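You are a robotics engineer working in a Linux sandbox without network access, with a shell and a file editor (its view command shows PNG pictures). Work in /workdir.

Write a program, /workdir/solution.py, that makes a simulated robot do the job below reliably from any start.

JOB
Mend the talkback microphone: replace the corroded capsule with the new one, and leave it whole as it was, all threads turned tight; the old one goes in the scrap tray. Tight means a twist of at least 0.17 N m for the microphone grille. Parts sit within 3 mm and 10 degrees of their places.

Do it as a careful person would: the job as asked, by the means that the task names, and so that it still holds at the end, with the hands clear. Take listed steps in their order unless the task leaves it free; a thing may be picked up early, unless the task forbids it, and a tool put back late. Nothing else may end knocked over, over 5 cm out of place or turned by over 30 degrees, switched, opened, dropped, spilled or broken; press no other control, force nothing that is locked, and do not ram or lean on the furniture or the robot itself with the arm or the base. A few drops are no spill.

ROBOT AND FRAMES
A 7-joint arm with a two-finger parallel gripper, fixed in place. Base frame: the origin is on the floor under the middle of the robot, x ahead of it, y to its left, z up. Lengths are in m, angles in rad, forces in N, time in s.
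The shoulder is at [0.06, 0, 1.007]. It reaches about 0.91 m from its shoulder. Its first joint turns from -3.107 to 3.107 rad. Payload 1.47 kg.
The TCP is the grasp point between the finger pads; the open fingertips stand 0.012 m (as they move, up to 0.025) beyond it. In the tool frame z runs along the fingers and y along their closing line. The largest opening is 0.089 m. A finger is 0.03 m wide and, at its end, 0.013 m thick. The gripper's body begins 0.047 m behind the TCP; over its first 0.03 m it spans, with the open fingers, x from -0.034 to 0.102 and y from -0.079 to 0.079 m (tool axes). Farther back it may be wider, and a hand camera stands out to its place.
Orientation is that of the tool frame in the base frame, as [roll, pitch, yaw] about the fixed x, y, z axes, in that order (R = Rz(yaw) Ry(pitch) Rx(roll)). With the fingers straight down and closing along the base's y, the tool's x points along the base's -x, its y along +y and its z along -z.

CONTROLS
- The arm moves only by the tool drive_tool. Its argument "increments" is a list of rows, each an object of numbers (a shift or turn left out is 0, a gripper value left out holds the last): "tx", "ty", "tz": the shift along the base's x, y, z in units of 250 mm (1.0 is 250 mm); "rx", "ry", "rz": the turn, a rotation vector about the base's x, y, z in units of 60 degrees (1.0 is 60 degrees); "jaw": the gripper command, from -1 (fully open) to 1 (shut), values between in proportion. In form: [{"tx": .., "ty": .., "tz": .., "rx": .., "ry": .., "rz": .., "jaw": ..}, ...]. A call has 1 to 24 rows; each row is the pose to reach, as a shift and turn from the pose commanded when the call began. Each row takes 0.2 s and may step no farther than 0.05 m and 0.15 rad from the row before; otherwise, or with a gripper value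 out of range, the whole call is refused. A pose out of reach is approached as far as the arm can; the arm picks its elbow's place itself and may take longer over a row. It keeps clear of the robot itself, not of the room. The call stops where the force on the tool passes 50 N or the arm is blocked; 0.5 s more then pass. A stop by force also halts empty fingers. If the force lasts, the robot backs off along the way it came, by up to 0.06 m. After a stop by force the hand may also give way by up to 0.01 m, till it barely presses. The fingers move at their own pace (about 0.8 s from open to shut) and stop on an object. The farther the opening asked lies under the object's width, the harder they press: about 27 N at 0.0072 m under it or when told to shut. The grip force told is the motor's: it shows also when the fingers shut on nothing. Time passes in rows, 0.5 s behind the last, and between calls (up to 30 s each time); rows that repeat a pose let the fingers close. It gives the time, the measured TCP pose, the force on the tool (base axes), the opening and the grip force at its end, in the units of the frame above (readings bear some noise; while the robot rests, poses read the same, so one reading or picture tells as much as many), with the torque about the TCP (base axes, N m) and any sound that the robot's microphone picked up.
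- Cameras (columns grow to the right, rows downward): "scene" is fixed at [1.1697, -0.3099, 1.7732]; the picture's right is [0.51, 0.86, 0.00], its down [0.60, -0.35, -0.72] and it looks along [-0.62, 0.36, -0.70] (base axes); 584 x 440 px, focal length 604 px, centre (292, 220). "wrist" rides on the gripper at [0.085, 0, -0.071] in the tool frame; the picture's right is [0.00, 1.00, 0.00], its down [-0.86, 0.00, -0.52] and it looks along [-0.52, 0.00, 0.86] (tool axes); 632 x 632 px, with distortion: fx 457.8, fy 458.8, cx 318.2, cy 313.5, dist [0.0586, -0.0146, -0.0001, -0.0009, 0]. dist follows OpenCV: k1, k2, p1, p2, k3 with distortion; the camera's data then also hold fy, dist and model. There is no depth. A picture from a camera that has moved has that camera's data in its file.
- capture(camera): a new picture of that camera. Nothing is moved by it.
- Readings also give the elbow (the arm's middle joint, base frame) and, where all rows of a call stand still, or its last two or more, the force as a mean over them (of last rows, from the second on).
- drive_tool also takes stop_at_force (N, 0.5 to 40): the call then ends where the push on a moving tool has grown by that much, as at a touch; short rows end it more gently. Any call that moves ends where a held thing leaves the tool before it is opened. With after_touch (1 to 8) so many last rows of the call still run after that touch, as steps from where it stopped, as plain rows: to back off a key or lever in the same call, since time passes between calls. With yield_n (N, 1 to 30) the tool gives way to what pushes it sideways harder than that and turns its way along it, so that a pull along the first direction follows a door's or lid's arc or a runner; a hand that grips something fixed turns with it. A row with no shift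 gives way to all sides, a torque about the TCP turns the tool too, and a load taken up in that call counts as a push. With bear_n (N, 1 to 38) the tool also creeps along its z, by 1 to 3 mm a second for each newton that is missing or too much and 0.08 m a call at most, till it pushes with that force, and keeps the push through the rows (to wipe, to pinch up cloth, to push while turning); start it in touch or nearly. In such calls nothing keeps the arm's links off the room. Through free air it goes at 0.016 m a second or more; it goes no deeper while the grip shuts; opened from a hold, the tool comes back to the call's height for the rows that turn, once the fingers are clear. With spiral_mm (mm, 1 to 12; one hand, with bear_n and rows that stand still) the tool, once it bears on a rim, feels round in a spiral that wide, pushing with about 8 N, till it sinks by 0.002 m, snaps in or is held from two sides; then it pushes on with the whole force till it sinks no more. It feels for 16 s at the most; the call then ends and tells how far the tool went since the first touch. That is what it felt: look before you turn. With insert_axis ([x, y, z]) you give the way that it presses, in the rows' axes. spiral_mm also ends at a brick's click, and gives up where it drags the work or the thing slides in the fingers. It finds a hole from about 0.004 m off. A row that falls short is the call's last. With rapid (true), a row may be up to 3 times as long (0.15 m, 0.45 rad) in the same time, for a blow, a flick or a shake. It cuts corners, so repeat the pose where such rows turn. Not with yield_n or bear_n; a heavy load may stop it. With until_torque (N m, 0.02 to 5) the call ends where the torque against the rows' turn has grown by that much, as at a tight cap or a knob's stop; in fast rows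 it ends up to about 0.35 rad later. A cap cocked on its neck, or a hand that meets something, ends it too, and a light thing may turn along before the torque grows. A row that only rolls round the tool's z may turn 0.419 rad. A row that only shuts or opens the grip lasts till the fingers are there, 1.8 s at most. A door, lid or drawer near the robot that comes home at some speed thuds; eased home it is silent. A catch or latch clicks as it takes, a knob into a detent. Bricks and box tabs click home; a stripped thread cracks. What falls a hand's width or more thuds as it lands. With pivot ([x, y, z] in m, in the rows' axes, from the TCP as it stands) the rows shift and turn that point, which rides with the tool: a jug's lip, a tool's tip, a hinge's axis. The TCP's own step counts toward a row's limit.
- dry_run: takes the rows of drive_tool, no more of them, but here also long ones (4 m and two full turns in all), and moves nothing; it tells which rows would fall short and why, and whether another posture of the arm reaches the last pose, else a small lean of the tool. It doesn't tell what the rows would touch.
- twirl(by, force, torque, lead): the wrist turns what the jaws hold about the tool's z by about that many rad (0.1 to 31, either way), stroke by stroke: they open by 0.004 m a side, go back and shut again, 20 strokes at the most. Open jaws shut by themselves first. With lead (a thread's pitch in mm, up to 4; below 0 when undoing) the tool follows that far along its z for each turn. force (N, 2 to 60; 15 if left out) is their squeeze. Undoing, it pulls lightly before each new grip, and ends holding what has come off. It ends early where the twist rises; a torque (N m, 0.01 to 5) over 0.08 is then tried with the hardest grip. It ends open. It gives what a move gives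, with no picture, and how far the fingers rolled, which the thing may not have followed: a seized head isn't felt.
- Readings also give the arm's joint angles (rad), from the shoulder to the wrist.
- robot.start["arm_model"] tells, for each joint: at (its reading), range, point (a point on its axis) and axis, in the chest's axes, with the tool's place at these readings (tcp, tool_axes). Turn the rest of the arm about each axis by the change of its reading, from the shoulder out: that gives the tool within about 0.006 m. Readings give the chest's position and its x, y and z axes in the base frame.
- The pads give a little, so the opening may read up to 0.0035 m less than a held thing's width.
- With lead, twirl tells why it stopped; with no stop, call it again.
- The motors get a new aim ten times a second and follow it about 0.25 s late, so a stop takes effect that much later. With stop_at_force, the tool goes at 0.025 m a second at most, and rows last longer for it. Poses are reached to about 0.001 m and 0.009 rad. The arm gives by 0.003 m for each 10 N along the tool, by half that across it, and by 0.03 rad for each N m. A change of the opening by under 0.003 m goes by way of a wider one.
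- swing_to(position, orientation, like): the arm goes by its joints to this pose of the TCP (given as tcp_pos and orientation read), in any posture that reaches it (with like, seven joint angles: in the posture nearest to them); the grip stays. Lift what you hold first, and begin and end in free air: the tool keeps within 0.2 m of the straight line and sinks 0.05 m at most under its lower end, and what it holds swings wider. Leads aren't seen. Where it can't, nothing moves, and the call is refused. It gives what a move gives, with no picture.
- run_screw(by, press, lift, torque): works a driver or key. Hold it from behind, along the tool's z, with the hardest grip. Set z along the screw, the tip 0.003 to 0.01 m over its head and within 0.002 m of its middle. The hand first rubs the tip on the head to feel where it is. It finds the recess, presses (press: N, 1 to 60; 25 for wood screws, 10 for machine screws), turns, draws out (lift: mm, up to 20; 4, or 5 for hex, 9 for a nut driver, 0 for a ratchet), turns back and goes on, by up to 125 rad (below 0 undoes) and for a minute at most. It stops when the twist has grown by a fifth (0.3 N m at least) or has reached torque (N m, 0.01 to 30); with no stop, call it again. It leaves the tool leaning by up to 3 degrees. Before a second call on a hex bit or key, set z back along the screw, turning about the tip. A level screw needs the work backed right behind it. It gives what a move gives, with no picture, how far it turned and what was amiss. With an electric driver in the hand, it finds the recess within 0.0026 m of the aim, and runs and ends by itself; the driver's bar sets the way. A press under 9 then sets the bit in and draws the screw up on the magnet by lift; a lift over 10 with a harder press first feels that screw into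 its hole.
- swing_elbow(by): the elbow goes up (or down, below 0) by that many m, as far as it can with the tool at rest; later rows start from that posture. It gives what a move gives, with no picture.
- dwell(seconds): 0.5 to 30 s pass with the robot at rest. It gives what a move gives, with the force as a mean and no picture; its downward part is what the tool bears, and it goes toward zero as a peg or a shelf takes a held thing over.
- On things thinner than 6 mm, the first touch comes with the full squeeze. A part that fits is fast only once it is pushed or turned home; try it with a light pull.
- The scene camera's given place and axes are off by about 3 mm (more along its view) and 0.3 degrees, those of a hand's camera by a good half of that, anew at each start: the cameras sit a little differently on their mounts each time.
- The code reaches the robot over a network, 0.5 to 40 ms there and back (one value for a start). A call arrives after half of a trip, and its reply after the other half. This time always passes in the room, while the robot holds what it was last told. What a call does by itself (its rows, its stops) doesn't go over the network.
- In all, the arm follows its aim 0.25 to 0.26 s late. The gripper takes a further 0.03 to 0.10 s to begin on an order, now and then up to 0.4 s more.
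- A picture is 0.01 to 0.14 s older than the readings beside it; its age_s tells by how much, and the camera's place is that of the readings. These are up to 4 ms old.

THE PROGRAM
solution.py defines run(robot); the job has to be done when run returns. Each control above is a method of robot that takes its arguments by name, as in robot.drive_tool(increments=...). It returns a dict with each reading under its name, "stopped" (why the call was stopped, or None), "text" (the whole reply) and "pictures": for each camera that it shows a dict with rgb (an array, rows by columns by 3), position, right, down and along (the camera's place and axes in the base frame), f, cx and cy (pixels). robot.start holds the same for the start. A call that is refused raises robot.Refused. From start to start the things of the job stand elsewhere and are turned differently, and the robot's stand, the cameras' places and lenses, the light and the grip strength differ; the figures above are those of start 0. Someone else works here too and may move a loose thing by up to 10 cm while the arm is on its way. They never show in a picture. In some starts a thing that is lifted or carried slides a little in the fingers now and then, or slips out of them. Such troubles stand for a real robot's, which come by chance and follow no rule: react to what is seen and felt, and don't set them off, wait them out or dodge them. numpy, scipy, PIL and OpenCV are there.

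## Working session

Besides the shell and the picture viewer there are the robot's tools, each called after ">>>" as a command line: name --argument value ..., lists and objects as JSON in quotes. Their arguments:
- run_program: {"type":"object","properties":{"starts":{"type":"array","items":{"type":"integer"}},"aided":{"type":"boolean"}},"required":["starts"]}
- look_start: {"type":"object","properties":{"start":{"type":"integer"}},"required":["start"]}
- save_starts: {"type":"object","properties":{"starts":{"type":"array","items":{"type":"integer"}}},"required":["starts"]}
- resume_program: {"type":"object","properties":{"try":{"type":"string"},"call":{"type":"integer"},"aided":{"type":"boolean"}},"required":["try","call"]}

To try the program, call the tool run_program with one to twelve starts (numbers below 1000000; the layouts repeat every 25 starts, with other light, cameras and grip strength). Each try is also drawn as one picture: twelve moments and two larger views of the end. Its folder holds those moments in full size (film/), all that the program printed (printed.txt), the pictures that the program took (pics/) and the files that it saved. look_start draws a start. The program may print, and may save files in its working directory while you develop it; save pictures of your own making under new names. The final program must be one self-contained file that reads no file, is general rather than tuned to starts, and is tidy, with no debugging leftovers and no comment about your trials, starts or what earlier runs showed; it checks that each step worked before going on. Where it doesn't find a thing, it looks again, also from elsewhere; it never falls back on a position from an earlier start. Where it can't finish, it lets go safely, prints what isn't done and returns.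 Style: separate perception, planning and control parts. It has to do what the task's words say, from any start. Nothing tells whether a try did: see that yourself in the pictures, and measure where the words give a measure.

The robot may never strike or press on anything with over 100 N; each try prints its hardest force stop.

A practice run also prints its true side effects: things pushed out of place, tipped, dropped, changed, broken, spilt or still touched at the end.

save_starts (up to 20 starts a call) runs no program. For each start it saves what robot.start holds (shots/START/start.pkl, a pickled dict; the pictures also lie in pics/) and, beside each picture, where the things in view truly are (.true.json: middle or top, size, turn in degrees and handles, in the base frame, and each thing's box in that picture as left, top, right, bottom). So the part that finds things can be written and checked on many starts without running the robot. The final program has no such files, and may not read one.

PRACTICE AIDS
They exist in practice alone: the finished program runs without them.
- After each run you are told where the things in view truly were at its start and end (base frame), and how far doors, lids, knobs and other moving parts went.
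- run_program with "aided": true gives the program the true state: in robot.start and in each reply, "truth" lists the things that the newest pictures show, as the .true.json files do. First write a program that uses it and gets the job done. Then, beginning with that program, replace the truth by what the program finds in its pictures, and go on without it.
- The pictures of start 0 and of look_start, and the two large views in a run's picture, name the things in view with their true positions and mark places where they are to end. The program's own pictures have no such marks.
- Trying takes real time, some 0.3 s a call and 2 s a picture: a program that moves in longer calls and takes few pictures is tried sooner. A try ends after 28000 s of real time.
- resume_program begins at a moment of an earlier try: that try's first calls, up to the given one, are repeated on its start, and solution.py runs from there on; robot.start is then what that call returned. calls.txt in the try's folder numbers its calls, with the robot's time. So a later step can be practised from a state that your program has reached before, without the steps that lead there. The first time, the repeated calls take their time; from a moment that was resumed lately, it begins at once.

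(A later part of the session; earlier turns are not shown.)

```bash
cd /workdir; sed -n 200,400p src/i_plan.py
```

```text
    tool = hand_pose(pose(solid.waist * UP), heading, lean)
    tool = tool.shifted(-0.010 * tool.axis)
    fingers = tool(corners_of(hand_boxes(solid.width)[:2]))
    tool = tool.shifted(max(pose(solid.skin())[:, 2].min() + 0.004 - fingers[..., 2].min(), 0) * UP)
    return (room.cost(tool, solid.opening) if reach_left(tool.shifted(APPROACH * UP)) > 0.004 else np.inf), tool


def grasps(part, room):
    """(cost, tool pose) of the ways to take a part, the cheapest first.

    The fingers close square to its axis; a lying part that is hemmed in may also be taken skew.
    """
    tilt, skews = part.pose.tilt, [0]
    if tilt < 0.2:
        headings, leans = HEADINGS, (0, -0.2, -0.4, -0.6)
    elif tilt > np.pi - 0.2:
        headings, leans = HEADINGS, (0, 0.3, -0.4, -0.7, -0.9)
    else:
        headings, leans = bearing(part.pose.axis) + np.array([0, np.pi]), np.arange(-11, 6) / 10
        skews = [0, 0.35, -0.35, 0.7, -0.7]
    options = []
    for heading, skew, lean in itertools.product(headings, skews, leans):
        cost, tool = grasp_of(part.solid, part.pose, heading + skew, lean, room)
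        options.append((cost + 30 * abs(skew), tool))
    return sorted((option for option in options if option[0] < np.inf), key=lambda option: option[0])


def placements(solid, held, spot, tilt):
    """Tool poses that rest a held part on the spot with its axis at this tilt."""
    slant = np.arctan2(-held.axis[0], -held.axis[2])
    for lean in {round(wrap(slant - tilt), 4), round(wrap(slant + tilt), 4)}:
        if abs(lean) < 1.15 and (tilt > 0 or abs(held.axis[1]) < 0.25):
            tool = (solid.resting(hand_pose(spot, 0, lean) * held, spot) * held.inverse()).shifted(-spot)
            yield from (Pose(spot, swing) * tool for swing in SWINGS)


def resting_goals(solid, spots, tilt):
    """Goals (see plan_transfer) that rest a part on one of these (cost, spot) at this tilt."""
    return lambda held: ((cost, tool) for cost, spot in spots for tool in placements(solid, held, spot, tilt))


def righting_goals(part, spots, room):
    """Goals that lay a fallen part where, and the way round in which, the hand can next stand it up."""
    solid = part.solid

    def righting_cost(spot, heading):
        pose = solid.lying(spot, heading)
        ways = ((heading + np.pi, 0.5), (heading, -1.1))
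        return min(grasp_of(solid, pose, *way, room)[0] for way in ways)

    table = np.array([[cost + righting_cost(spot, heading) for heading in HEADINGS] for cost, spot in spots])
    table = ndimage.maximum_filter1d(np.minimum(table, 20), 3, mode='wrap')
    tilt = solid.lying_tilt + (0.45 if part.pose.tilt > 2.4 else 0)

    def goals(held):
        for costs, (_, spot) in zip(table, spots):
            for tool in placements(solid, held, spot, tilt):
                yield costs[round(bearing(tool.axes @ held.axis) / HEADINGS[1]) % len(HEADINGS)], tool

    return goals


def plan_transfer(part, room, goals, start):
    """The cheapest grasp, and the tool pose in which the part is then at one of its goals; or None.

    `goals(held)` yields (extra cost, tool pose) for a part that sits as `held` in the tool's frame.
    """
    best, least = None, np.inf
    for cost, grasp in grasps(part, room):
        if cost >= least:
            break
        cost += turning_cost(start, grasp)
        more, goal = cheapest(goals(grasp.inverse() * part.pose), room, part.solid.opening, grasp, least - cost)
        if goal:
            best, least = (grasp, goal), cost + more
    return best


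def plan_look(point, distance, room, opening, start, headings):
    """A tool pose whose camera sees the point from `distance` before the fingers, or None."""
    options = []
    for short, lean, heading in itertools.product((0, 0.04), (0, -0.2, 0.2, -0.4, 0.4, -0.6), headings):
        tool = hand_pose(point - short * level(heading), heading, lean)
        options.append((10 * short, tool.shifted(-distance * tool.axis)))
    return cheapest(options, room, opening, start)[1]


def plan_hover(over, room, opening, cargo):
    """A pose near `over` from which the camera sees past the held part to where it is to go."""
    ahead = over.shifted(0.033 * level(heading_of(over)))
    for lean in (0, 0.15, -0.15, 0.3, -0.3):
        tool = ahead.turned(-lean * ahead.axes[:, 1], over.origin)
        if reach_left(tool) > 0.004 and room.clearance(tool, opening, cargo) > 0.004:
            return tool
    return over


def within_reach(point):
    return 0.3 < flat_distance(point, SHOULDER) < 0.78


def plan_overview(point):
    """A high pose, short of the point, from which the camera sees the bench round it."""
    away = outward(point)
    radius = np.clip(flat_distance(point, SHOULDER) - 0.1, 0.33, 0.52)
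    return hand_pose(at_height(SHOULDER, OVERVIEW_HEIGHT) + radius * level(away), away - ROLL_MARGIN - 0.1)


def plain_posture(tool):
    """Joint angles near those that reach this pose with the elbow up and the shoulder untwisted."""
    return [float(outward(tool.origin)), 0.1, 0.0, 1.6, 0.0, 1.5, float(np.pi - roll_of(tool))]


def rest_spots(bench, things, microphone, count=12):
    """Bare places on the bench for a loose part: near the microphone, far from edges and other things."""
    cells = (slice(None, None, 3),) * 2
    points, room, inland = bench.plan.points[cells], bench.room[cells], bench.inland[cells]
    way = np.linalg.norm(points - microphone, axis=2)
    crowd = np.min([np.linalg.norm((points - thing)[..., :2], axis=2) for thing in things] + [way], 0)
    stretch = np.linalg.norm((points - SHOULDER)[..., :2], axis=2)
    cost = (way + 3 * np.maximum(0.045 - room, 0) + 1.5 * np.maximum(0.12 - inland, 0)
            + 3 * np.maximum(0.105 - crowd, 0) + 3 * np.maximum(stretch - 0.66, 0))
    cost[(room < 0.028) | (crowd < 0.075) | (way < 0.095) | (stretch > 0.71) | (stretch < 0.33)] = np.inf
    spots = []
    while len(spots) < count and cost.min() < np.inf:
        best = np.unravel_index(cost.argmin(), cost.shape)
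        spots.append((10 * cost[best], points[best]))
        cost[np.linalg.norm(points - points[best], axis=2) < 0.03] = np.inf
    return [(cost - spots[0][0], spot) for cost, spot in spots]


def glide(start, goal, spin, step):
    """Poses from start to goal, a row apart, on an arc round the shoulder; the heading changes by `spin`."""
    rest = Rotation.from_matrix((turn(spin * UP) @ start.axes).T @ goal.axes).as_rotvec()
    sweep = wrap(outward(goal.origin) - outward(start.origin))
    radii = [flat_distance(pose.origin, SHOULDER) for pose in (start, goal)]
    length = np.linalg.norm([sweep * max(radii), radii[1] - radii[0], goal.origin[2] - start.origin[2]])
    count = max(1, int(np.ceil(max(length / step, np.hypot(abs(spin) + abs(rest[2]), np.hypot(*rest[:2])) / 0.12))))
    poses = []
    for t in np.arange(1, count + 1) / count:
        place = SHOULDER + (radii[0] + t * (radii[1] - radii[0])) * level(outward(start.origin) + t * sweep)
        poses.append(Pose(at_height(place, start.origin[2] + t * (goal.origin[2] - start.origin[2])),
                          turn(t * spin * UP) @ start.axes @ turn(t * rest)))
    return poses


def plan_routes(start, roll, goal, room, opening, cargo, step):
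    """Ways to the goal, the best first: (poses up and across, poses down).  `roll` is the start's.

    Each goes no higher than it takes to clear things; the later ones draw the arm in for the crossing.
    """
    wrists = [outward(pose([0, 0, -WRIST_LENGTH])) for pose in (start, goal)]
    spin = roll_of(goal) - roll + wrap(wrists[1] - wrists[0])
    hull = corners_of(hand_boxes(opening)).reshape(-1, 3)
    if cargo is not None:
        hull = np.concatenate([hull, cargo])
    ends = min(room.clearance(pose, opening, cargo) for pose in (start, goal))
    near = flat_distance(start.origin, goal.origin) < 0.02 and abs(spin) < 0.2
    margin = 0.012 if cargo is None else SLIDE + 0.003
    makeshifts = []
    for inward in (0, 0.04, 0.08, 0.14):
        for rise in np.arange(0, 0.2, 0.01):
            height = max(start.origin[2], goal.origin[2]) + rise
            first, second = (Pose(at_height(pose.origin - inward * level(outward(pose.origin)), height), pose.axes)
                             for pose in (start, goal))
            up, across, down = glide(start, first, 0, step), glide(first, second, spin, step), glide(second, goal, 0, 0.005)
            gap = min(room.clearance(pose, opening, cargo) for pose in across)
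            low = min(pose(hull)[:, 2].min() for pose in across) - BENCH
            squeeze = min(room.clearance(pose, opening, cargo) for pose in glide(start, first, 0, 0.01) + down[::2])
            shortfalls = [min(margin, ends if near else 1) - gap, 0 if near else 0.035 - low, min(0.004, ends) - squeeze,
                          min(0.003, reach_left(start)) - min(map(reach_left, up + across + down[::3]))]
            fault = np.maximum(shortfalls, 0).sum()
            if fault < 1e-4:
                yield up + across, down
                break
            makeshifts.append((fault, (up + across, down)))
    yield from (route for fault, route in sorted(makeshifts, key=lambda item: item[0])[:2] if fault < 0.008)
```

```bash
cd /workdir; cat src/j_control.py
```

```text
# --------------------------------------------------------------------------
# Control
# --------------------------------------------------------------------------

class Trouble(Exception):
    """A step didn't work as it should."""


class Refusal(Trouble):
    """The robot would not make a move."""


class Stuck(Trouble):
    """The gripped part can't be lifted."""


class Dropped(Trouble):
    """The held part has left the fingers."""


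def row(shift=(0, 0, 0), vector=(0, 0, 0)):
    values = [*(np.asarray(shift) / 0.25), *(np.asarray(vector) / (np.pi / 3))]
    return dict(zip(('tx', 'ty', 'tz', 'rx', 'ry', 'rz'), map(float, values)))


def rows_through(start, poses):
    """Rows for these poses; a turn that goes on past half a circle keeps its direction."""
    rows, last = [], np.zeros(3)
    for pose in poses:
        vector = Rotation.from_matrix(pose.axes @ start.axes.T).as_rotvec()
        if np.linalg.norm(vector - last) > np.pi:
            vector = vector - 2 * np.pi * unit(vector)
        rows.append(row(pose.origin - start.origin, vector))
        last = vector
    return rows


class Arm:
    """Moves, grips and feels."""

    def __init__(self, robot):
        self.robot = robot
        self.reading = robot.start
        self.grip_width = None
        self.heard = ''

    @property
    def tool(self):
        return Pose(np.array(self.reading['tcp_pos'], float),
                    Rotation.from_euler('xyz', self.reading['orientation']).as_matrix())

    @property
    def opening(self):
        return self.reading['gripper_width']

    @property
    def roll(self):
        """The tool's roll, on that side of the last joint's stop where the joint really is."""
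        by_joint = np.pi - self.reading['joint angles'][6]
        return by_joint + wrap(roll_of(self.tool) - by_joint)

    @property
    def twisted(self):
        """Whether the shoulder is on its way into the flipped posture, where its first joint runs out."""
        return abs(self.reading['joint angles'][2]) > 1.3

    def call(self, control, **arguments):
        """Run a control; returns why it stopped early, if it did."""
        try:
            self.reading = getattr(self.robot, control)(**arguments)
        except self.robot.Refused as refusal:
            raise Refusal(f'a move was refused: {refusal}')
        self.heard += ' ' + str(self.reading.get('heard', ''))
        stopped = self.reading['stopped']
        if self.grip_width and (self.opening < self.grip_width - 0.004 or 'left the tool' in (stopped or '')):
            self.grip_width = None
            raise Dropped('the part slipped out of the fingers')
        return stopped

    def drive(self, rows, **options):
        return self.call('drive_tool', increments=rows, **options)

    def swing(self, goal):
        """Go by the joints to a pose in free air, in the plain posture; returns why the arm stopped, if it did."""
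        return self.call('swing_to', position=goal.origin.tolist(), like=plain_posture(goal),
                         orientation=Rotation.from_matrix(goal.axes).as_euler('xyz').tolist())

    def can_follow(self, poses):
        """Whether the joints allow this way."""
        rows = rows_through(self.tool, poses)[::-(len(poses) // 24 + 1)][::-1]
        try:
            return 'fall short' not in self.robot.dry_run(increments=rows)['text']
        except self.robot.Refused:
            return True

    def follow(self, poses, **options):
        """Go through these poses; returns why the arm stopped on the way, if it did."""
        start = self.tool
        for first in range(0, len(poses), 22):
            leg = poses[first:first + 22]
            stopped = self.drive(rows_through(start, leg), **options)
            if stopped:
                return stopped
            start = leg[-1]
        return None

    def settle(self, goal, point=np.zeros(3), within=0.0006):
        """Work the tool to the goal till `point` (in the tool's frame) is sideways within that of its place."""
        for _ in range(10):
            tool = self.tool
            miss = goal(point) - tool(point)
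            vector = Rotation.from_matrix(goal.axes @ tool.axes.T).as_rotvec()
            if np.hypot(*miss[:2]) < within and abs(miss[2]) < 0.0012 and np.linalg.norm(vector) < 0.012:
                return
            if np.linalg.norm(miss) > 0.003 or np.linalg.norm(vector) > 0.03:
                stopped = self.follow(glide(tool, goal, 0, 0.01))
            else:
                stopped = self.drive([row(0.6 * (goal.origin - tool.origin), 0.6 * vector)])
            if stopped:
                raise Trouble(f'the arm was stopped: {stopped}')
        if np.linalg.norm(goal(point) - self.tool(point)) > 0.004:
            raise Trouble('the arm does not get to its place')

    def feel(self, shift, force, step):
        """Shift the tool till it meets this force; tells whether it did."""
        count = max(1, int(np.ceil(np.linalg.norm(shift) / step)))
        tool = self.tool
        return bool(self.follow([tool.shifted(shift * k / count) for k in range(1, count + 1)], stop_at_force=force))

    def open_to(self, width):
        self.grip_width = None
        self.drive([{'jaw': float(np.clip(1 - 2 * width / FULL_OPENING, -1, 1))}])

    def shut(self):
        """Shut the fingers; returns the opening at which they stop."""
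        self.drive([{'jaw': 1.0}])
        return self.opening

    def shut_on(self, width):
        return width - 0.006 < self.shut() < width + 0.004

    def wait_still(self):
        for _ in range(6):
            before = self.tool
            self.call('dwell', seconds=0.5)
            probe = [0.085, 0, 0.1]
            if np.linalg.norm(self.tool(probe) - before(probe)) < 0.0003:
                return

    def wrench(self, count=4):
        """The mean force and torque on the resting tool."""
        samples = []
        for _ in range(count):
            self.call('dwell', seconds=0.5)
            samples.append([self.reading['force'], self.reading['wrist_torque']])
        return np.mean(samples, 0)

    def twist(self, angle, press, step, **options):
        """Turn about the vertical (positive: anticlockwise from above), pressing down with that force."""
        if press:
            options['bear_n'] = press
        count = int(np.ceil(abs(angle) / step))
        for first in range(0, count, 24):
            stopped = self.drive([row(vector=angle * k / count * UP) for k in range(1, min(24, count - first) + 1)],
                                 **options)
            if stopped:
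                return stopped
        return None

    def press(self, force, **options):
        return self.drive([row()] * 3, bear_n=force, **options)


class Eyes:
    """Takes pictures.  The wrist camera's place is reckoned from the tool's, so that both agree."""

    def __init__(self, robot, arm):
        self.robot, self.arm = robot, arm
        self.mount = arm.tool.inverse()(robot.start['pictures']['wrist']['position'])
        self.calibration = Calibration()

    def scene(self):
        return View(self.robot.capture(camera='scene')['pictures']['scene'])

    def wrist(self):
        self.arm.wait_still()
        picture = self.robot.capture(camera='wrist')['pictures']['wrist']
        return View(dict(picture, position=self.arm.tool(self.mount)), self.calibration.error)


class Hand:
    """Takes the tool about the room, and parts from place to place."""

    def __init__(self, robot, world):
        self.arm = Arm(robot)
        self.eyes = Eyes(robot, self.arm)
        self.world = world
        self.part = self.held = None

    @property
    def cargo(self):
        return self.part and self.held(self.part.solid.skin())

    def bar(self, goal, reason):
        """Keep later plans away from a pose that the arm can't get to."""
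        self.world.barred.append(goal)
        return Trouble(reason)

    def go(self, goal):
        """Get to the goal, by the joints where both ends of the way are in free air."""
        arm = self.arm
        if arm.twisted:
            high = plan_overview(arm.tool.origin)
            self.travel(Pose(high.origin, arm.tool.axes))
            self.swing(high)
        if min(arm.tool.origin[2], goal.origin[2]) < OVERVIEW_HEIGHT - 0.06 or not self.swing(goal):
            self.travel(goal)

    def swing(self, goal):
        """Whether the arm got there by its joints."""
        try:
            return not self.arm.swing(goal)
        except Refusal:
            return False

    def travel(self, goal):
        """Take a clear route to the goal; the way down is felt."""
        arm = self.arm
        routes = plan_routes(arm.tool, arm.roll, goal, self.world.room(), arm.opening, self.cargo,
                             0.02 if self.part else 0.03)
        route = next((route for route in routes if arm.can_follow(route[0] + route[1])), None)
        if not route:
            raise self.bar(goal, 'there is no clear way')
        stopped = arm.follow(route[0]) or arm.follow(route[1], stop_at_force=8)
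        if stopped:
            raise self.bar(goal, f'the arm was stopped: {stopped}')

    def look(self, point, distance, headings=HEADINGS):
        """A wrist picture of the point, taken from `distance` before the fingers."""
        goal = plan_look(point, distance, self.world.room(), self.arm.opening, self.arm.tool, headings)
        if goal is None:
            raise Trouble('there is no place to look from')
        self.go(goal)
        return self.eyes.wrist()

    def reach_down(self, grasp):
        """Lower the open fingers round a part."""
        arm = self.arm
        arm.settle(Pose(at_height(grasp.origin, arm.tool.origin[2]), grasp.axes), within=0.002)
        if arm.feel(grasp.origin - arm.tool.origin, 6, 0.005):
            raise self.bar(grasp, 'the fingers met something')
        arm.settle(grasp)

    def close_on(self, part):
        """Grip the part that stands between the fingers."""
        if not self.arm.shut_on(part.solid.width):
            raise Trouble(f'the fingers missed the {part.name}')
        self.take_over(part)

    def take_over(self, part):
        """From now on the gripped part goes with the tool, squared up between the pads."""
        seen = self.arm.tool.inverse() * part.pose
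        waist = seen(part.solid.waist * UP)
        square = seen.turned(np.cross(seen.axis, unit(seen.axis * [1, 0, 1])), waist)
        self.part, self.held = part, square.shifted([0, -waist[1], 0])
        self.arm.grip_width = self.arm.opening
        part.pose = None

    def lift(self, height):
        """Raise the tool straight up, feeling for anything that holds it back."""
        if self.arm.feel(height * UP, 9, 0.005):
            raise Trouble('something holds the hand back')

    def let_go(self, gap=0.018):
        """Open the fingers round the held part, which stays where it is."""
        part, pose = self.part, self.arm.tool * self.held
        self.arm.open_to(part.solid.width + gap)
        part.pose, part.last_seen = pose, pose.origin
        self.part = self.held = None

    def set_down(self, goal):
        """Lower the held part till it stands, let go and rise.  It stands early where it has slid in the fingers."""
        arm, part = self.arm, self.part
        self.go(goal.shifted((SLIDE + 0.008) * UP))
        arm.settle(goal.shifted((SLIDE + 0.008) * UP), within=0.001)
        if not arm.feel(-(SLIDE + 0.018) * UP, 3, 0.002):
            raise self.bar(goal, 'there is nothing to stand the part on')
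        self.let_go()
        part.pose = part.pose.shifted((goal.origin[2] - arm.tool.origin[2]) * UP)
        self.lift(0.05)

    def lose(self):
        """Give up a part that has slipped; if the fingertips have caught it, lower it till it stands."""
        arm = self.arm
        self.part.last_seen = arm.tool.origin
        self.part = self.held = None
        if arm.shut() > 0.01:
            arm.feel((BENCH + 0.03 - arm.tool.origin[2]) * UP, 3, 0.003)

    def back_off(self):
        """After trouble: let go of what is fixed, and rise clear."""
        arm = self.arm
        if not self.part and arm.opening < 0.07:
            arm.open_to(arm.opening + 0.015)
        rise = np.clip(BENCH + 0.19 - arm.tool.origin[2], 0, 0.06)
        if rise > 0.002:
            arm.feel(rise * UP, 12, 0.005)


class Scout:
    """Takes the camera to things, and writes what it finds into the world."""

    def __init__(self, hand, world):
        self.hand, self.eyes, self.world = hand, hand.eyes, world
        self.lookalikes = []

    def overview(self, point):
        self.hand.go(plan_overview(point))
        return self.eyes.wrist()

    def tries(self, looks):
        """The results of those looks that the arm can take."""
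        for look in looks:
            try:
                yield look()
            except Dropped:
                raise
            except Trouble:
                self.hand.back_off()

    def outlooks(self, near):
        """Pictures of the bench round a point: from short of it, from all sides, then to its left and right."""
        sides = [partial(self.hand.look, at_height(near, BENCH), 0.26, [outward(near) + np.pi * k / 4])
                 for k in (3, 5, 7, 1)]
        wider = [partial(self.overview, SHOULDER + turn(0.5 * k * UP) @ (near - SHOULDER)) for k in (1, -1, 2)]
        return self.tries([partial(self.overview, near)] + sides + wider)

    def base_in(self, view, near):
        found = [foot for foot, score in find_bases(view, near, 0.4) if score > 0.52 and within_reach(foot)
                 and all(flat_distance(foot, other) > 0.03 for other in self.lookalikes)]
        return found[0] if found else None

    def find_microphone(self):
        """The microphone's foot: sought where the scene camera shows a base or a tray, then all round."""
        scene = self.eyes.scene()
        guesses = [foot for foot, score in find_bases(scene, SHOULDER, 0.85) if score > 0.25]
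        guesses += [tray.origin for tray, _ in find_trays(scene, SHOULDER, 0.85)[:2]]
        guesses += [SHOULDER + 0.55 * level(0.45 * k) for k in (0, 1, -1, 2, -2, 3, -3, 4, -4)]
        for guess in filter(within_reach, guesses):
            view = self.overview(guess)
            foot = self.base_in(view, guess)
            if foot is not None and flat_distance(foot, guess) > 0.04:
                view = self.overview(foot)
                foot = self.base_in(view, foot)
            if foot is not None:
                return foot, view
        raise Trouble('the microphone is nowhere to be seen')

    def survey(self):
        """Find the microphone and what stands round it."""
        world, arm = self.world, self.hand.arm
        world.foot, view = self.find_microphone()
        for part in (world.grille, world.old):
            part.pose = Pose.along(at_height(world.foot, part.home))
        world.new.last_seen = world.foot
        bench = BenchMap(view, world.foot, finger_mask(view, arm.tool, arm.opening))
        for view in itertools.islice(itertools.chain([view], self.outlooks(world.foot)), 6):
            world.card = world.card or find_card(view, world.foot)
            world.tray = world.tray or self.tray_in(view, world.foot)
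            if world.block is None:
                found = [pose for pose, score in find_part(view, world.new, world.foot, 0.35) if score > SURE]
                world.block = found[0](CAPSULE.waist * UP) if found else None
            if world.card and world.tray and world.block is not None:
                break
        if world.block is not None:
            world.new.pose = Pose.along(at_height(world.block, BLOCK_FOOT))
        self.calibrate()
        world.bench = bench

    def calibrate(self):
        """Measure the microphone's base from two opposite sides, which shows how the camera sits."""
        sightings = []
        for roll in (np.pi + ROLL_MARGIN + 0.02, ROLL_MARGIN + 0.02):
            view = self.over_microphone(outward(self.world.foot) + roll + np.array([0, 0.2, 0.4]))
            sightings.append((view, measure_base(view, self.world.foot)))
        if any(point is None for _, point in sightings) or flat_distance(sightings[0][1], sightings[1][1]) > 0.012:
            raise Trouble('the microphone does not stand still')
        self.world.move_microphone(self.eyes.calibration.learn(sightings, BASE_TOP, 0.0004))
        view.correct(self.eyes.calibration.error)
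        if not self.on_microphone(self.world.grille, view):
            self.lookalikes.append(self.world.foot)
            raise Trouble('what looked like the microphone has no grille')

    def sight_microphone(self, view):
        """Measure the microphone in this picture; if it has been moved, find it anew and say no."""
        world = self.world
        top = measure_base(view, world.foot)
        if top is not None:
            world.move_microphone(view.on_level(view.project(top), BASE_TOP))
            return True
        for view in self.outlooks(world.foot):
            foot = self.base_in(view, world.foot)
            if foot is not None and flat_distance(foot, world.foot) < 0.2:
                world.move_microphone(foot)
                return False
        raise Trouble('the microphone is nowhere to be seen')

    def over_microphone(self, headings=HEADINGS):
        """A close picture of the microphone, which is measured in it."""
        for _ in range(3):
            view = self.hand.look(at_height(self.world.foot, GRILLE_TOP), 0.035, headings)
            if self.sight_microphone(view):
                return view
        raise Trouble('the microphone does not show clearly')

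    def on_microphone(self, part, *views):
        """Whether the pictures show the part on top of the microphone; if so, its pose is noted."""
        foot = self.world.foot
        if any(measure_socket(view, foot) for view in views):
            return False
        pose, score = fit_mounted(views, part, foot)
        if len(views) > 1:
            askew, rival = fit_askew(views, part, foot)
            if rival > score + 0.15:
                pose, score = askew, rival
        if score < 0.7:
            return False
        part.pose = pose
        return True

    def sight_socket(self, view):
        socket = measure_socket(view, self.world.foot)
        if socket:
            self.world.socket = Pose(view.on_level(view.project(socket.origin), SOCKET_TOP), socket.axes)
        return socket

    def measure_socket(self):
        """Measure the empty socket from two sides."""
        sightings, first = [], self.hand.arm.roll
        for roll in (first, first + np.pi * (1 if first < np.pi else -1)):
            view = self.over_microphone(outward(self.world.foot) + roll + np.array([0, 0.3, -0.3, 0.6, -0.6]))
            socket = self.sight_socket(view)
            if socket:
                sightings.append((view, socket.origin))
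        if not sightings:
            raise Trouble('the socket does not show')
        if len(sightings) == 2 and flat_distance(sightings[0][1], sightings[1][1]) < 0.006:
            self.world.socket.origin = self.eyes.calibration.learn(sightings, SOCKET_TOP, 0.001)

    @staticmethod
    def tray_in(view, near):
        found = [tray for tray, misfit in find_trays(view, near, 0.35) if misfit < 0.025 and within_reach(tray.origin)]
        return found[0] if found else None

    def find_tray(self):
        """Look at the tray from above, wherever it stands now."""
        world = self.world
        for _ in range(3):
            near = world.tray.origin if world.tray else world.foot
            close = self.tries([partial(self.hand.look, near, 0.19)] if world.tray else [])
            trays = (self.tray_in(view, near) for view in itertools.chain(close, self.outlooks(near)))
            world.tray = next(filter(None, trays), None)
            if not world.tray:
                break
            if flat_distance(world.tray.origin, near) < 0.03:
                return
        raise Trouble('the scrap tray is nowhere to be seen')

    def measure_new(self):
        """Measure the standing new capsule, going round it till its red dots show."""
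        part = self.world.new
        rolls = sorted((0.6, 2 * np.pi - 0.6), key=lambda roll: abs(roll - self.hand.arm.roll))
        rolls += [2.1, np.pi, 4.2] if rolls[1] < np.pi else [4.2, np.pi, 2.1]
        sides = outward(part.waist) + np.array(rolls)[:, None] + [0, -0.1, 0.1, -0.25, 0.25]
        misses = 0
        for view in self.tries([partial(self.hand.look, part.waist, 0.055, side) for side in sides]):
            pose, dotted = measure_capsule(view, part.pose, upright=True) or (None, False)
            part.pose = pose or part.pose
            if dotted:
                return
            misses += pose is None
            if misses > 1:
                break
        part.last_seen, part.pose = part.waist, None
        raise Trouble('the new capsule does not show clearly')

    def confirm(self, part):
        """Check in a picture from here that the part is where it was, and measure it again."""
        view, world, before = self.eyes.wrist(), self.world, part.pose
        part.last_seen = part.waist
        if world.mounted(part):
            if not self.sight_microphone(view):
                raise Trouble('the microphone has been moved')
        if part is world.new and before.tilt < 0.1:
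            part.pose = (measure_capsule(view, before, upright=True) or [None])[0]
        elif world.mounted(part):
            part.pose = part.pose if self.on_microphone(part, view) else None
        else:
            part.pose = fit_again(view, part)
        if not part.pose or np.linalg.norm(part.waist - part.last_seen) > 0.018:
            raise Trouble(f'the {part.name} is not where it was')

    def two_sides(self, look):
        """Two pictures by `look(headings)`, from sides about a quarter turn apart."""
        first = look(HEADINGS)
        heading = heading_of(self.hand.arm.tool)
        return first, look([other for other in HEADINGS if 1.0 < abs(wrap(other - heading)) < 2.2])

    def inspect(self, part, near):
        """Whether close pictures from two sides show the part near this point; if so, its pose is noted."""
        views = self.two_sides(partial(self.hand.look, at_height(near, BENCH + 0.02), 0.1))
        found = find_part(views[1], part, near, 0.08)
        pose, score = fit_resting(views, part, found[0][0](part.solid.waist * UP) if found else near)
        if score < 0.75:
            return False
        part.pose = pose
        if part is self.world.new:
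            standing = Pose.along(at_height(part.waist, BENCH))
            faces = filter(None, (measure_capsule(view, standing) for view in views))
            part.pose = next((face for face, _ in faces if face.tilt < 0.3), pose)
        return True

    def search(self, part):
        """Find a part whose place isn't known."""
        world, dismissed = self.world, []
        self.hand.arm.open_to(FULL_OPENING)
        if flat_distance(part.last_seen, world.foot) < 0.06:
            if self.on_microphone(part, *self.two_sides(self.over_microphone)):
                return
        for view in self.outlooks(part.last_seen):
            for pose, score in find_part(view, part, part.last_seen, 0.45):
                near = pose(part.solid.waist * UP)
                if score > 0.9 and all(flat_distance(near, other) > 0.02 for other in dismissed):
                    dismissed.append(near)
                    if any(self.tries([partial(self.inspect, part, near)])):
                        return
        raise Trouble(f'the {part.name} is nowhere to be seen')
```

```bash
cd /workdir; cat src/k_job.py; cat dev/hook.py
```

```text
# --------------------------------------------------------------------------
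# The job
# --------------------------------------------------------------------------

STROKE = 2 * (np.pi - ROLL_MARGIN) - 0.1
STEADYING_PRESS = 6
TIGHT = 0.24
ATTEMPTS = 6


class Job:
    """Does whichever step is due, judged by the state of things, till none is left."""

    def __init__(self, robot):
        self.world = World()
        self.hand = Hand(robot, self.world)
        self.scout = Scout(self.hand, self.world)
        self.arm = self.hand.arm
        self.capsule_home = self.tight = self.jammed = False
        self.turned_in = THREAD_ANGLE

    def due(self):
        """The steps that can be done now, the most pressing first, with the part that each is about."""
        world = self.world
        grille, old, new = world.parts
        if not world.bench:
            return [(self.survey, None)]
        if self.hand.part:
            return [(self.put_aside, self.hand.part)]
        steps = [(self.scout.search, part) for part in world.parts if not part.pose]
        if world.mounted(grille) and (self.jammed or not (self.capsule_home and world.threaded)):
            steps.append((self.take_off, grille))
        if old.pose and not world.scrapped(old) and not (world.mounted(old) and world.mounted(grille)):
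            steps.append((self.scrap, old))
        if new.pose and not (self.capsule_home or world.mounted(grille) or world.mounted(old)):
            steps.append((self.plug_in, new) if new.pose.tilt < 0.2 else (self.stand_up, new))
        if self.capsule_home and grille.pose and not world.mounted(grille):
            steps.append((self.put_on, grille) if grille.pose.tilt < 0.2 else (self.stand_up, grille))
        if self.capsule_home and world.threaded and not (self.tight or self.jammed):
            steps.append((self.screw_tight, grille))
        return steps

    def run(self):
        attempts = Counter()
        while steps := [step for step in self.due() if attempts[step] < ATTEMPTS]:
            action, part = steps[0]
            attempts[action, part] += 1
            try:
                action(part)
            except Trouble as trouble:
                self.recover(trouble)
            if self.capsule_home and 'pop' in self.arm.heard:
                self.capsule_home = self.tight = False
        self.finish()

    def recover(self, trouble):
        print(f'Trouble: {trouble}')
        try:
            if self.hand.part and not self.arm.grip_width:
                self.hand.lose()
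            self.hand.back_off()
        except Dropped as drop:
            self.recover(drop)
        except Trouble as more:
            print(f'Trouble: {more}')

    def finish(self):
        """Empty the hand, rise clear and tell what isn't done."""
        try:
            if self.hand.part:
                self.arm.feel((BENCH - self.arm.tool.origin[2]) * UP, 3, 0.003)
                self.hand.let_go()
            self.hand.back_off()
            self.arm.feel(0.03 * UP, 12, 0.005)
        except Trouble as trouble:
            self.recover(trouble)
        for done, task in ((self.world.scrapped(self.world.old), 'the corroded capsule is not in the scrap tray'),
                           (self.capsule_home, 'the new capsule is not fitted'),
                           (self.tight, 'the grille is not screwed on tight')):
            if not done:
                print(f'Not done: {task}.')

    def survey(self, _):
        self.arm.open_to(FULL_OPENING)
        self.scout.survey()

    # Taking and putting down.

    def fetch(self, part, goals):
        """Take the part so that it can be brought to one of the goals; returns the tool's pose there."""
        plan = plan_transfer(part, self.world.room(part), goals, self.arm.tool)
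        if not plan:
            raise Trouble(f'there is no way to take the {part.name}')
        grasp, goal = plan
        planned = part.waist
        self.arm.open_to(part.solid.opening)
        self.hand.go(grasp.shifted(APPROACH * UP))
        self.scout.confirm(part)
        self.hand.reach_down(grasp.shifted(part.waist - planned))
        self.hand.close_on(part)
        self.pull_clear(part)
        return goal

    def pull_clear(self, part):
        """Lift the gripped part straight up; where it catches, or the microphone comes along, set it back."""
        arm, start = self.arm, self.arm.tool
        pull = 8 if part is self.world.grille else 20
        if arm.feel(0.012 * UP, pull, 0.002) or arm.wrench(2)[0][2] < -3.5 or arm.feel(0.04 * UP, 8, 0.004):
            arm.feel(start.origin - arm.tool.origin, 12, 0.002)
            self.hand.let_go()
            raise Stuck(f'the {part.name} does not come free')

    def resting_places(self, part, tilt=0.0):
        """Goals that rest the part on a bare piece of the bench."""
        return resting_goals(part.solid, self.world.rest_spots(part), tilt)

    def put_down(self, goals):
        """Put the held part down at the best of these goals, and check that it stays."""
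        part = self.hand.part
        goal = cheapest(goals(self.hand.held), self.world.room(), part.solid.width + 0.018, self.arm.tool)[1]
        if not goal:
            raise Trouble(f'there is no place for the {part.name}')
        self.hand.set_down(goal)
        self.scout.confirm(part)

    def put_aside(self, part):
        upright, lying = self.resting_places(part), self.resting_places(part, part.solid.lying_tilt)
        self.put_down(lambda held: itertools.chain(upright(held), ((cost + 20, tool) for cost, tool in lying(held))))

    def stand_up(self, part):
        """Stand a fallen part up or, where the hand can't do that in one go, lay it so that it can."""
        room, goals = self.world.room(part), self.resting_places(part)
        if not plan_transfer(part, room, goals, self.arm.tool):
            goals = righting_goals(part, self.world.rest_spots(part), room)
        self.fetch(part, goals)
        self.put_down(goals)

    # The steps of the repair.

    def grip_grille(self, roll):
        """Grip the grille where it sits on the microphone, the last joint at this roll, and press it down."""
        arm, world = self.arm, self.world
        grasp = hand_pose(at_height(world.foot, THREAD_START + GRILLE.waist + 0.007), outward(world.foot) + roll)
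        arm.open_to(GRILLE.width + 0.014)
        if arm.tool.origin[2] > grasp.origin[2] + 0.02:
            self.hand.go(grasp.shifted(APPROACH * UP))
            self.hand.reach_down(grasp)
        else:
            arm.twist(roll - arm.roll, 0, 0.4)
            arm.settle(grasp)
        if not arm.shut_on(GRILLE.width):
            raise Trouble('the fingers missed the grille')
        arm.press(STEADYING_PRESS)

    def take_off(self, grille):
        """Unscrew the grille and stand it on the bench."""
        self.tight = False
        try:
            if self.world.threaded or self.turned_in > 0:
                self.unscrew()
                grille.pose = Pose.along(at_height(self.world.foot, THREAD_START))
                self.hand.take_over(grille)
                self.turned_in = max(self.turned_in, 0)
                self.pull_clear(grille)
            else:
                self.fetch(grille, self.resting_places(grille))
        except Stuck:
            self.turned_in += STROKE
            raise
        self.jammed, self.turned_in = False, 0
        self.put_aside(grille)

    def unscrew(self):
        """Turn the grille back past the start of its thread, or till it binds; ends holding it.

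        A grille that only rests on the neck binds when turned back, so a loose one is first turned in a little.
        """
        self.scout.over_microphone()
        limit = 0.6
        if not (self.jammed or self.turned_in >= THREAD_ANGLE):
            self.grip_grille(ROLL_MARGIN + 1.5)
            limit = 0.6 if self.turn_grille(-1.4, 0.14, until_torque=0.15) else 0.2
        while self.turned_in > -1.5:
            self.grip_grille(ROLL_MARGIN + 0.05)
            if self.turn_grille(STROKE, 0.4, until_torque=limit):
                break
            limit = 0.2
        self.arm.drive([row(0.002 * UP)])

    def turn_grille(self, angle, step, **options):
        """Turn the gripped grille and keep count; returns why the turn stopped early, if it did."""
        before = self.arm.roll
        stopped = self.arm.twist(angle, STEADYING_PRESS, step, **options)
        self.turned_in -= self.arm.roll - before
        return stopped

    def scrap(self, old):
        """Pull the corroded capsule out, or pick it up, and lay it in the tray."""
        tilt = min((0, CAPSULE.lying_tilt, np.pi), key=lambda rest: abs(rest - old.pose.tilt))

        def in_tray():
            self.scout.find_tray()
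            return resting_goals(CAPSULE, [(0, at_height(self.world.tray.origin, TRAY_FLOOR))], tilt)

        self.fetch(old, in_tray())
        self.put_down(in_tray())

    def plug_in(self, new):
        """Push the new capsule home, red dot over red dot."""
        arm, hand, world = self.arm, self.hand, self.world

        def home(held):
            return world.socket.shifted(-PIN_LENGTH * UP) * held.inverse()

        if not world.mounted(new):
            self.scout.measure_socket()
        self.scout.measure_new()
        self.fetch(new, lambda held: [(0, home(held))])
        for attempt in range(4):
            view = self.hover(lambda: home(hand.held).shifted((PIN_LENGTH + 0.015) * UP))
            if not self.scout.sight_socket(view):
                continue
            self.measure_held(view)
            hand.go(home(hand.held).shifted((PIN_LENGTH + 0.008) * UP))
            self.measure_held(hand.eyes.wrist())
            if self.push_home(home(hand.held), feel_round=attempt > 0):
                break
            hand.lift(0.02)
        else:
            raise Trouble('the new capsule does not go home')
        hand.let_go()
        hand.lift(0.05)
        self.scout.confirm(new)
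        if new.pose.origin[2] > CAPSULE_FOOT + 0.002:
            raise Trouble('the new capsule stands too high')
        self.capsule_home = True

    def hover(self, over):
        """Bring the held part next to `over()`, and measure the microphone from there; returns the picture."""
        hand = self.hand
        for _ in range(3):
            hand.go(plan_hover(over(), self.world.room(), self.arm.opening, hand.cargo))
            view = hand.eyes.wrist()
            if self.scout.sight_microphone(view):
                return view
        raise Trouble('the microphone does not show clearly')

    def measure_held(self, view):
        hand, tool = self.hand, self.arm.tool
        if hand.part is self.world.grille:
            hand.held = measure_held(view, hand.part, tool, hand.held) or hand.held
        elif found := measure_capsule(view, tool * hand.held):
            hand.held = tool.inverse() * found[0]

    def push_home(self, home, feel_round):
        """Push the held capsule's pins into the socket; tells whether it snapped in."""
        arm = self.arm
        arm.heard = ''
        arm.settle(home.shifted((PIN_LENGTH + 0.002) * UP), self.hand.held.origin, 0.0005)
        arm.feel(-(PIN_LENGTH + 0.008) * UP, 14, 0.001)
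        if 'snap' not in arm.heard and feel_round:
            arm.press(12, spiral_mm=3, insert_axis=[0, 0, -1])
        snapped = arm.heard.rfind('snap') > arm.heard.rfind('pop')
        arm.heard = ''
        return snapped

    def put_on(self, grille):
        """Lower the grille over the capsule till it rests on the start of its thread."""
        arm, hand, world = self.arm, self.hand, self.world

        def seat():
            part = Pose.along(at_height(world.foot, THREAD_START))
            pose = planned * hand.held
            upright = planned.turned(np.cross(pose.axis, UP), pose.origin)
            return upright.shifted(part.origin - pose.origin)

        planned = self.fetch(grille, resting_goals(GRILLE, [(0, at_height(world.foot, THREAD_START))], 0))
        clear = CAPSULE_FOOT + CAPSULE_LENGTH - THREAD_START
        for _ in range(3):
            self.measure_held(self.hover(lambda: seat().shifted((clear + 0.018) * UP)))
            hand.go(seat().shifted((clear + 0.012) * UP))
            if self.lower_collar(seat(), clear):
                break
            hand.lift(clear + 0.01)
        else:
            raise Trouble('the grille does not go down to its thread')
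        hand.let_go(0.014)
        hand.lift(0.05)
        self.scout.confirm(grille)

    def lower_collar(self, seat, clear):
        """Feel the held grille down past the capsule; tells whether the neck is well inside its collar."""
        arm = self.arm
        for height, below in ((clear + 0.003, 0.011), (0.011, -0.006)):
            arm.settle(seat.shifted(height * UP), self.hand.held.origin, 0.0005)
            if arm.feel((below - height) * UP, 3, 0.001 if below < 0 else 0.002):
                break
        return arm.tool.origin[2] < seat.origin[2] + 0.007

    def screw_tight(self, grille):
        """Run the grille down its thread, tighten it, and check that it sits flush."""
        arm = self.arm
        for _ in range(int(np.ceil(THREAD_ANGLE / STROKE)) + 2):
            self.grip_grille(2 * np.pi - ROLL_MARGIN - 0.05)
            if self.turn_grille(-STROKE, 0.14, until_torque=0.15) and self.nip_up():
                break
        else:
            self.jammed = True
            raise Trouble('the grille does not take its thread')
        arm.open_to(GRILLE.width + 0.02)
        self.hand.lift(0.055)
        self.scout.confirm(grille)
        if grille.pose.origin[2] > GRILLE_FOOT + 0.0018 or self.turned_in < THREAD_ANGLE / 2:
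            self.jammed = True
            raise Trouble('the grille is tight but not flush')
        self.tight, self.turned_in = True, THREAD_ANGLE

    def nip_up(self):
        """Turn on in small steps till the twist is that of a tight thread; tells whether it got there."""
        for _ in range(12):
            if self.arm.roll < 0.3:
                break
            self.turn_grille(-0.05, 0.025)
            if self.arm.wrench()[1][2] > TIGHT:
                return True
        return False


def run(robot):
    Job(robot).run()


# ---- DEV HOOK ----
import time as _t, pickle as _pk, traceback as _tb
_LOG = open('trace.txt', 'w', buffering=1); _REC = []; _S = dict(truth={}, job=None)
_NAME = {'grille': 'microphone grille', 'new capsule': 'new capsule', 'corroded capsule': 'corroded capsule'}
np.set_printoptions(precision=1, suppress=True, linewidth=200)
def _log(*a): print(*a, file=_LOG)
def _mid(part, p): return p((.0302 if part.solid is GRILLE else .0205) * UP)
def _err(part, p):
    t = _S['truth'].get(_NAME[part.name])
    if p is None: return 'None'
    s = 'at %s tilt %.1f' % (np.round(p.origin * 1000), np.degrees(p.tilt))
    if t: s += ' err %s tilt* %s dyaw %.0f' % (1000 * (_mid(part, p) - t['centre']), t.get('tilt'), np.degrees(wrap(bearing(p.axes[:, 0]) - np.radians(t['yaw'] - 90))))
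    return s
class _Spy:
    def __init__(s, r): s.r = r; s.start = r.start; s.Refused = r.Refused
    def __getattr__(s, n):
        def f(**kw):
            out = getattr(s.r, n)(**kw)
            if n == 'capture':
                a = _S['job'].arm; _S['truth'] = {t['name']: t for t in out.get('truth') or []}
                _REC.append(dict(label=_S.get('step'), cam=kw['camera'], pos=a.tool.origin, ori=a.reading['orientation'], width=a.opening, truth=out.get('truth'), error=_S['job'].hand.eyes.calibration.error))
                _pk.dump(_REC, open('log.pkl', 'wb')); _log('   pic', len(_REC) + 1)
            elif n == 'dry_run':
                if 'fall short' in out['text']: _log('   dry', out['text'][:300])
            elif n != 'dwell' or out.get('heard') or out['stopped']:
                tool = Pose(np.array(out['tcp_pos']), Rotation.from_euler('xyz', out['orientation']).as_matrix())
                _log('   %.0f' % out['time'], n, len(kw.get('increments', [])), {k: v for k, v in kw.items() if k != 'increments'} or '', np.round(tool.origin * 1000, 1), 'roll %.2f lean %.2f' % (roll_of(tool), lean_of(tool)), 'F', out['force'], 'Tz', out['wrist_torque'][2], 'w', out['gripper_width'], np.array(out['joint angles'][:6]) if len(kw.get('increments', [])) > 3 else '', out.get('heard') or '', (out['stopped'] or '')[:75])
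            return out
        return f
def _wrap(cls, name, after=None, top=False):
    f = getattr(cls, name)
    def g(self, *a, **k):
        _log(('== ' if top else ' > ') + name, *[x.name for x in a if isinstance(x, Part)])
        if top: _S['step'] = name; _S.setdefault('steps', []).append(name)
        try: r = f(self, *a, **k)
        except Trouble as e:
            _log(' ! ', name, e); raise
        if after: _log(' < ' + name, after(self, r, *a))
        return r
    g.__name__ = name; setattr(cls, name, g)
for _n in ('survey', 'take_off', 'scrap', 'plug_in', 'put_on', 'screw_tight', 'stand_up'): _wrap(Job, _n, top=True)
_wrap(Scout, 'search', lambda s, r, p: _err(p, p.pose), top=True)
_wrap(Scout, 'confirm', lambda s, r, p: _err(p, p.pose))
_wrap(Scout, 'inspect', lambda s, r, p, n: _err(p, p.pose))
_wrap(Scout, 'measure_new', lambda s, r: _err(s.world.new, s.world.new.pose))
def _foot(s, r, *a):
    t = _S['truth'].get('talkback microphone'); w = s.world
    return '%s %s' % (np.round(w.foot[:2] * 1000, 1), '' if not t else 'err %s' % (1000 * (w.foot - t['centre'])[:2])) + (' sock %s %.1f' % (1000 * (w.socket.origin - w.foot)[:2], np.degrees(bearing(w.socket.axes[:, 0]))) if w.socket else '') + ' cal %s' % (1000 * s.eyes.calibration.error)
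for _n in ('sight_microphone', 'calibrate', 'measure_socket', 'sight_socket'): _wrap(Scout, _n, _foot)
_wrap(Job, 'measure_held', lambda s, r, v: 'held %s %s ' % (1000 * s.hand.held.origin, 100 * s.hand.held.axis) + _err(s.hand.part, s.arm.tool * s.hand.held))
_wrap(Job, 'nip_up', lambda s, r: _S.__setitem__('turned', round(s.turned_in, 1)))
_wrench = Arm.wrench
def _w(s, *a):
    r = _wrench(s, *a); _log('   wrench', r[0], '%.3f' % r[1][2]); _S['T'] = r[1][2]; return r
Arm.wrench = _w
#EXTRA
def run(robot):
    t0 = _t.process_time(); spy = _Spy(robot); job = _S['job'] = Job(spy)
    try: job.run()
    except Exception: print(_tb.format_exc()[-900:])
    print(' '.join(s[:5] for s in _S['steps']), 'T %.2f' % _S.get('T', 0), 'turned', _S.get('turned'), 'sim %.0f cpu %.0f pics %d' % (job.arm.reading['time'], _t.process_time() - t0, len(_REC)))
```

```bash
cd /workdir; for r in 26 29 30 38; do echo "--- $r"; ls runs/034_start$r | tr '\n' ' '; echo; cat runs/034_start$r/printed.txt | cut -c1-200 | tail -14; done; cat dev/P.py; cat dev/tr.sh; cat dev/mkdrop.py
```

```text
--- 26
calls.txt film film.png log.pkl pics printed.txt solution.py trace.txt 
FORCED DROP o 1 0.05
Trouble: the part slipped out of the fingers
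Trouble: there is no way to take the corroded capsule
Trouble: there is no way to take the corroded capsule
Trouble: there is no way to take the corroded capsule
Trouble: there is no way to take the corroded capsule
Trouble: there is no way to take the corroded capsule
Not done: the corroded capsule is not in the scrap tray.
surve take_ scrap searc scrap scrap scrap scrap scrap plug_ put_o screw T 0.26 turned 18.9 sim 442 cpu 38 pics 30
--- 29
calls.txt film film.png log.pkl pics printed.txt solution.py trace.txt 
FORCED DROP n 1 0.026
Trouble: the part slipped out of the fingers
Trouble: there is no way to take the new capsule
Trouble: there is no way to take the new capsule
Trouble: there is no way to take the new capsule
Trouble: there is no way to take the new capsule
Trouble: there is no way to take the new capsule
Trouble: there is no way to take the new capsule
Not done: the new capsule is not fitted.
Not done: the grille is not screwed on tight.
surve take_ scrap plug_ searc stand stand stand stand stand stand T 0.01 turned None sim 274 cpu 27 pics 17
--- 30
calls.txt film film.png log.pkl pics printed.txt solution.py trace.txt 
FORCED DROP g 1 0.012
Trouble: the part slipped out of the fingers
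Trouble: the grille is nowhere to be seen
Trouble: the grille is nowhere to be seen
Trouble: the grille is nowhere to be seen
Trouble: the grille is nowhere to be seen
Trouble: the grille is nowhere to be seen
Trouble: the grille is nowhere to be seen
Not done: the grille is not screwed on tight.
surve take_ searc searc searc searc searc searc scrap plug_ T 0.00 turned None sim 1095 cpu 254 pics 90
--- 38
calls.txt film film.png log.pkl pics printed.txt solution.py trace.txt 
FORCED DROP n 1 0.03
Trouble: the part slipped out of the fingers
Trouble: the new capsule does not show clearly
Trouble: there is no way to take the new capsule
Trouble: there is no way to take the new capsule
Trouble: there is no way to take the new capsule
Trouble: there is no way to take the new capsule
Not done: the new capsule is not fitted.
Not done: the grille is not screwed on tight.
surve take_ scrap plug_ searc stand stand plug_ searc stand stand stand stand T -0.01 turned None sim 464 cpu 52 pics 28
import sys,glob; sys.path.insert(0,'dev')
from data import *
exec(open('src/a_head.py').read())
for f in sorted(glob.glob('src/[b-i]_*.py')): exec(compile(open(f).read(),f,'exec'))
np.set_printoptions(precision=2,suppress=True,linewidth=200)
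PG=Part('grille',GRILLE,grille_edges,mesh_map,GRILLE_FOOT); PN=Part('new',CAPSULE,new_capsule_edges,blue_map,CAPSULE_FOOT); PO=Part('old',CAPSULE,old_capsule_edges,brown_map,CAPSULE_FOOT)
NAME={'grille':'microphone grille','new':'new capsule','old':'corroded capsule'}
def mid(part,p): return p((.0302 if part is PG else .0205)*UP)
def tview(r): return View(r['pic'],r.get('error',np.zeros(6)) if r['cam']=='wrist' else np.zeros(6))
def ttool(r): return Pose(np.array(r['pos']),Rotation.from_euler('xyz',r['ori']).as_matrix())
def gam(x): return (255*(np.clip(x,0,255)/255.)**0.6).astype(np.uint8)
def draw(v,part,pose,im=None,col=(0,255,0)):
    im=gam(v.rgb) if im is None else im
    for q in v.project(pose(part.edges(v,pose).points)): cv2.circle(im,tuple(np.round(q).astype(int)),1,col,-1)
    return im
#!/bin/bash
sed 's/drive_tool/dt/; s/stop_at_force/saf/; s/the force on the tool changed.*/force/; s/ \[[-0-9. ]*\]  / /; s/ cal \[.*//; s/ lean -\?0.0[01]//; s/stopped in //' runs/$1/trace.txt | grep -v '^ > sight\|^ > measure_held' | cut -c1-${W:-170}
"""usage: mkdrop.py start:part:nth:mode ...   (part g/o/n; nth lift of that part; mode 0 still, 1 after a sideways move)"""
import sys,pickle,numpy as np
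T={}
for a in sys.argv[1:]:
    s,p,n,m=a.split(':'); d=pickle.load(open(f'shots/{s}/start.pkl','rb'))
    T.setdefault(tuple(np.round(list(d['tcp_pos'])+list(d['pictures']['scene']['position']),4).tolist()),[]).append((p,int(n),float(m)))
open('dev/extra.py','w').write('_PLAN = %r\n'%T+'''
_pc = Job.pull_clear; _N = Counter()
def _drop(s, part):
    _pc(s, part)
    st = s.arm.robot.start; key = np.array(list(st['tcp_pos']) + list(st['pictures']['scene']['position']))
    plan = min(_PLAN.items(), key=lambda kv: np.abs(key - kv[0]).sum())[1]
    tag = {'grille': 'g', 'corroded capsule': 'o', 'new capsule': 'n'}[part.name]; _N[tag] += 1
    for p, n, m in plan:
        if p == tag and n == _N[tag]:
            print('FORCED DROP', tag, n, m); _log('FORCED DROP')
            if m:
                away = level(heading_of(s.arm.tool) + 7 * m)
                s.arm.feel(m * away, 8, 0.005)
            s.arm.robot.drive_tool(increments=[{'jaw': float(1 - 2 * (part.solid.width + 0.012) / FULL_OPENING)}])
            s.arm.drive([{'jaw': 1.0}])
Job.pull_clear = _drop
''')
```

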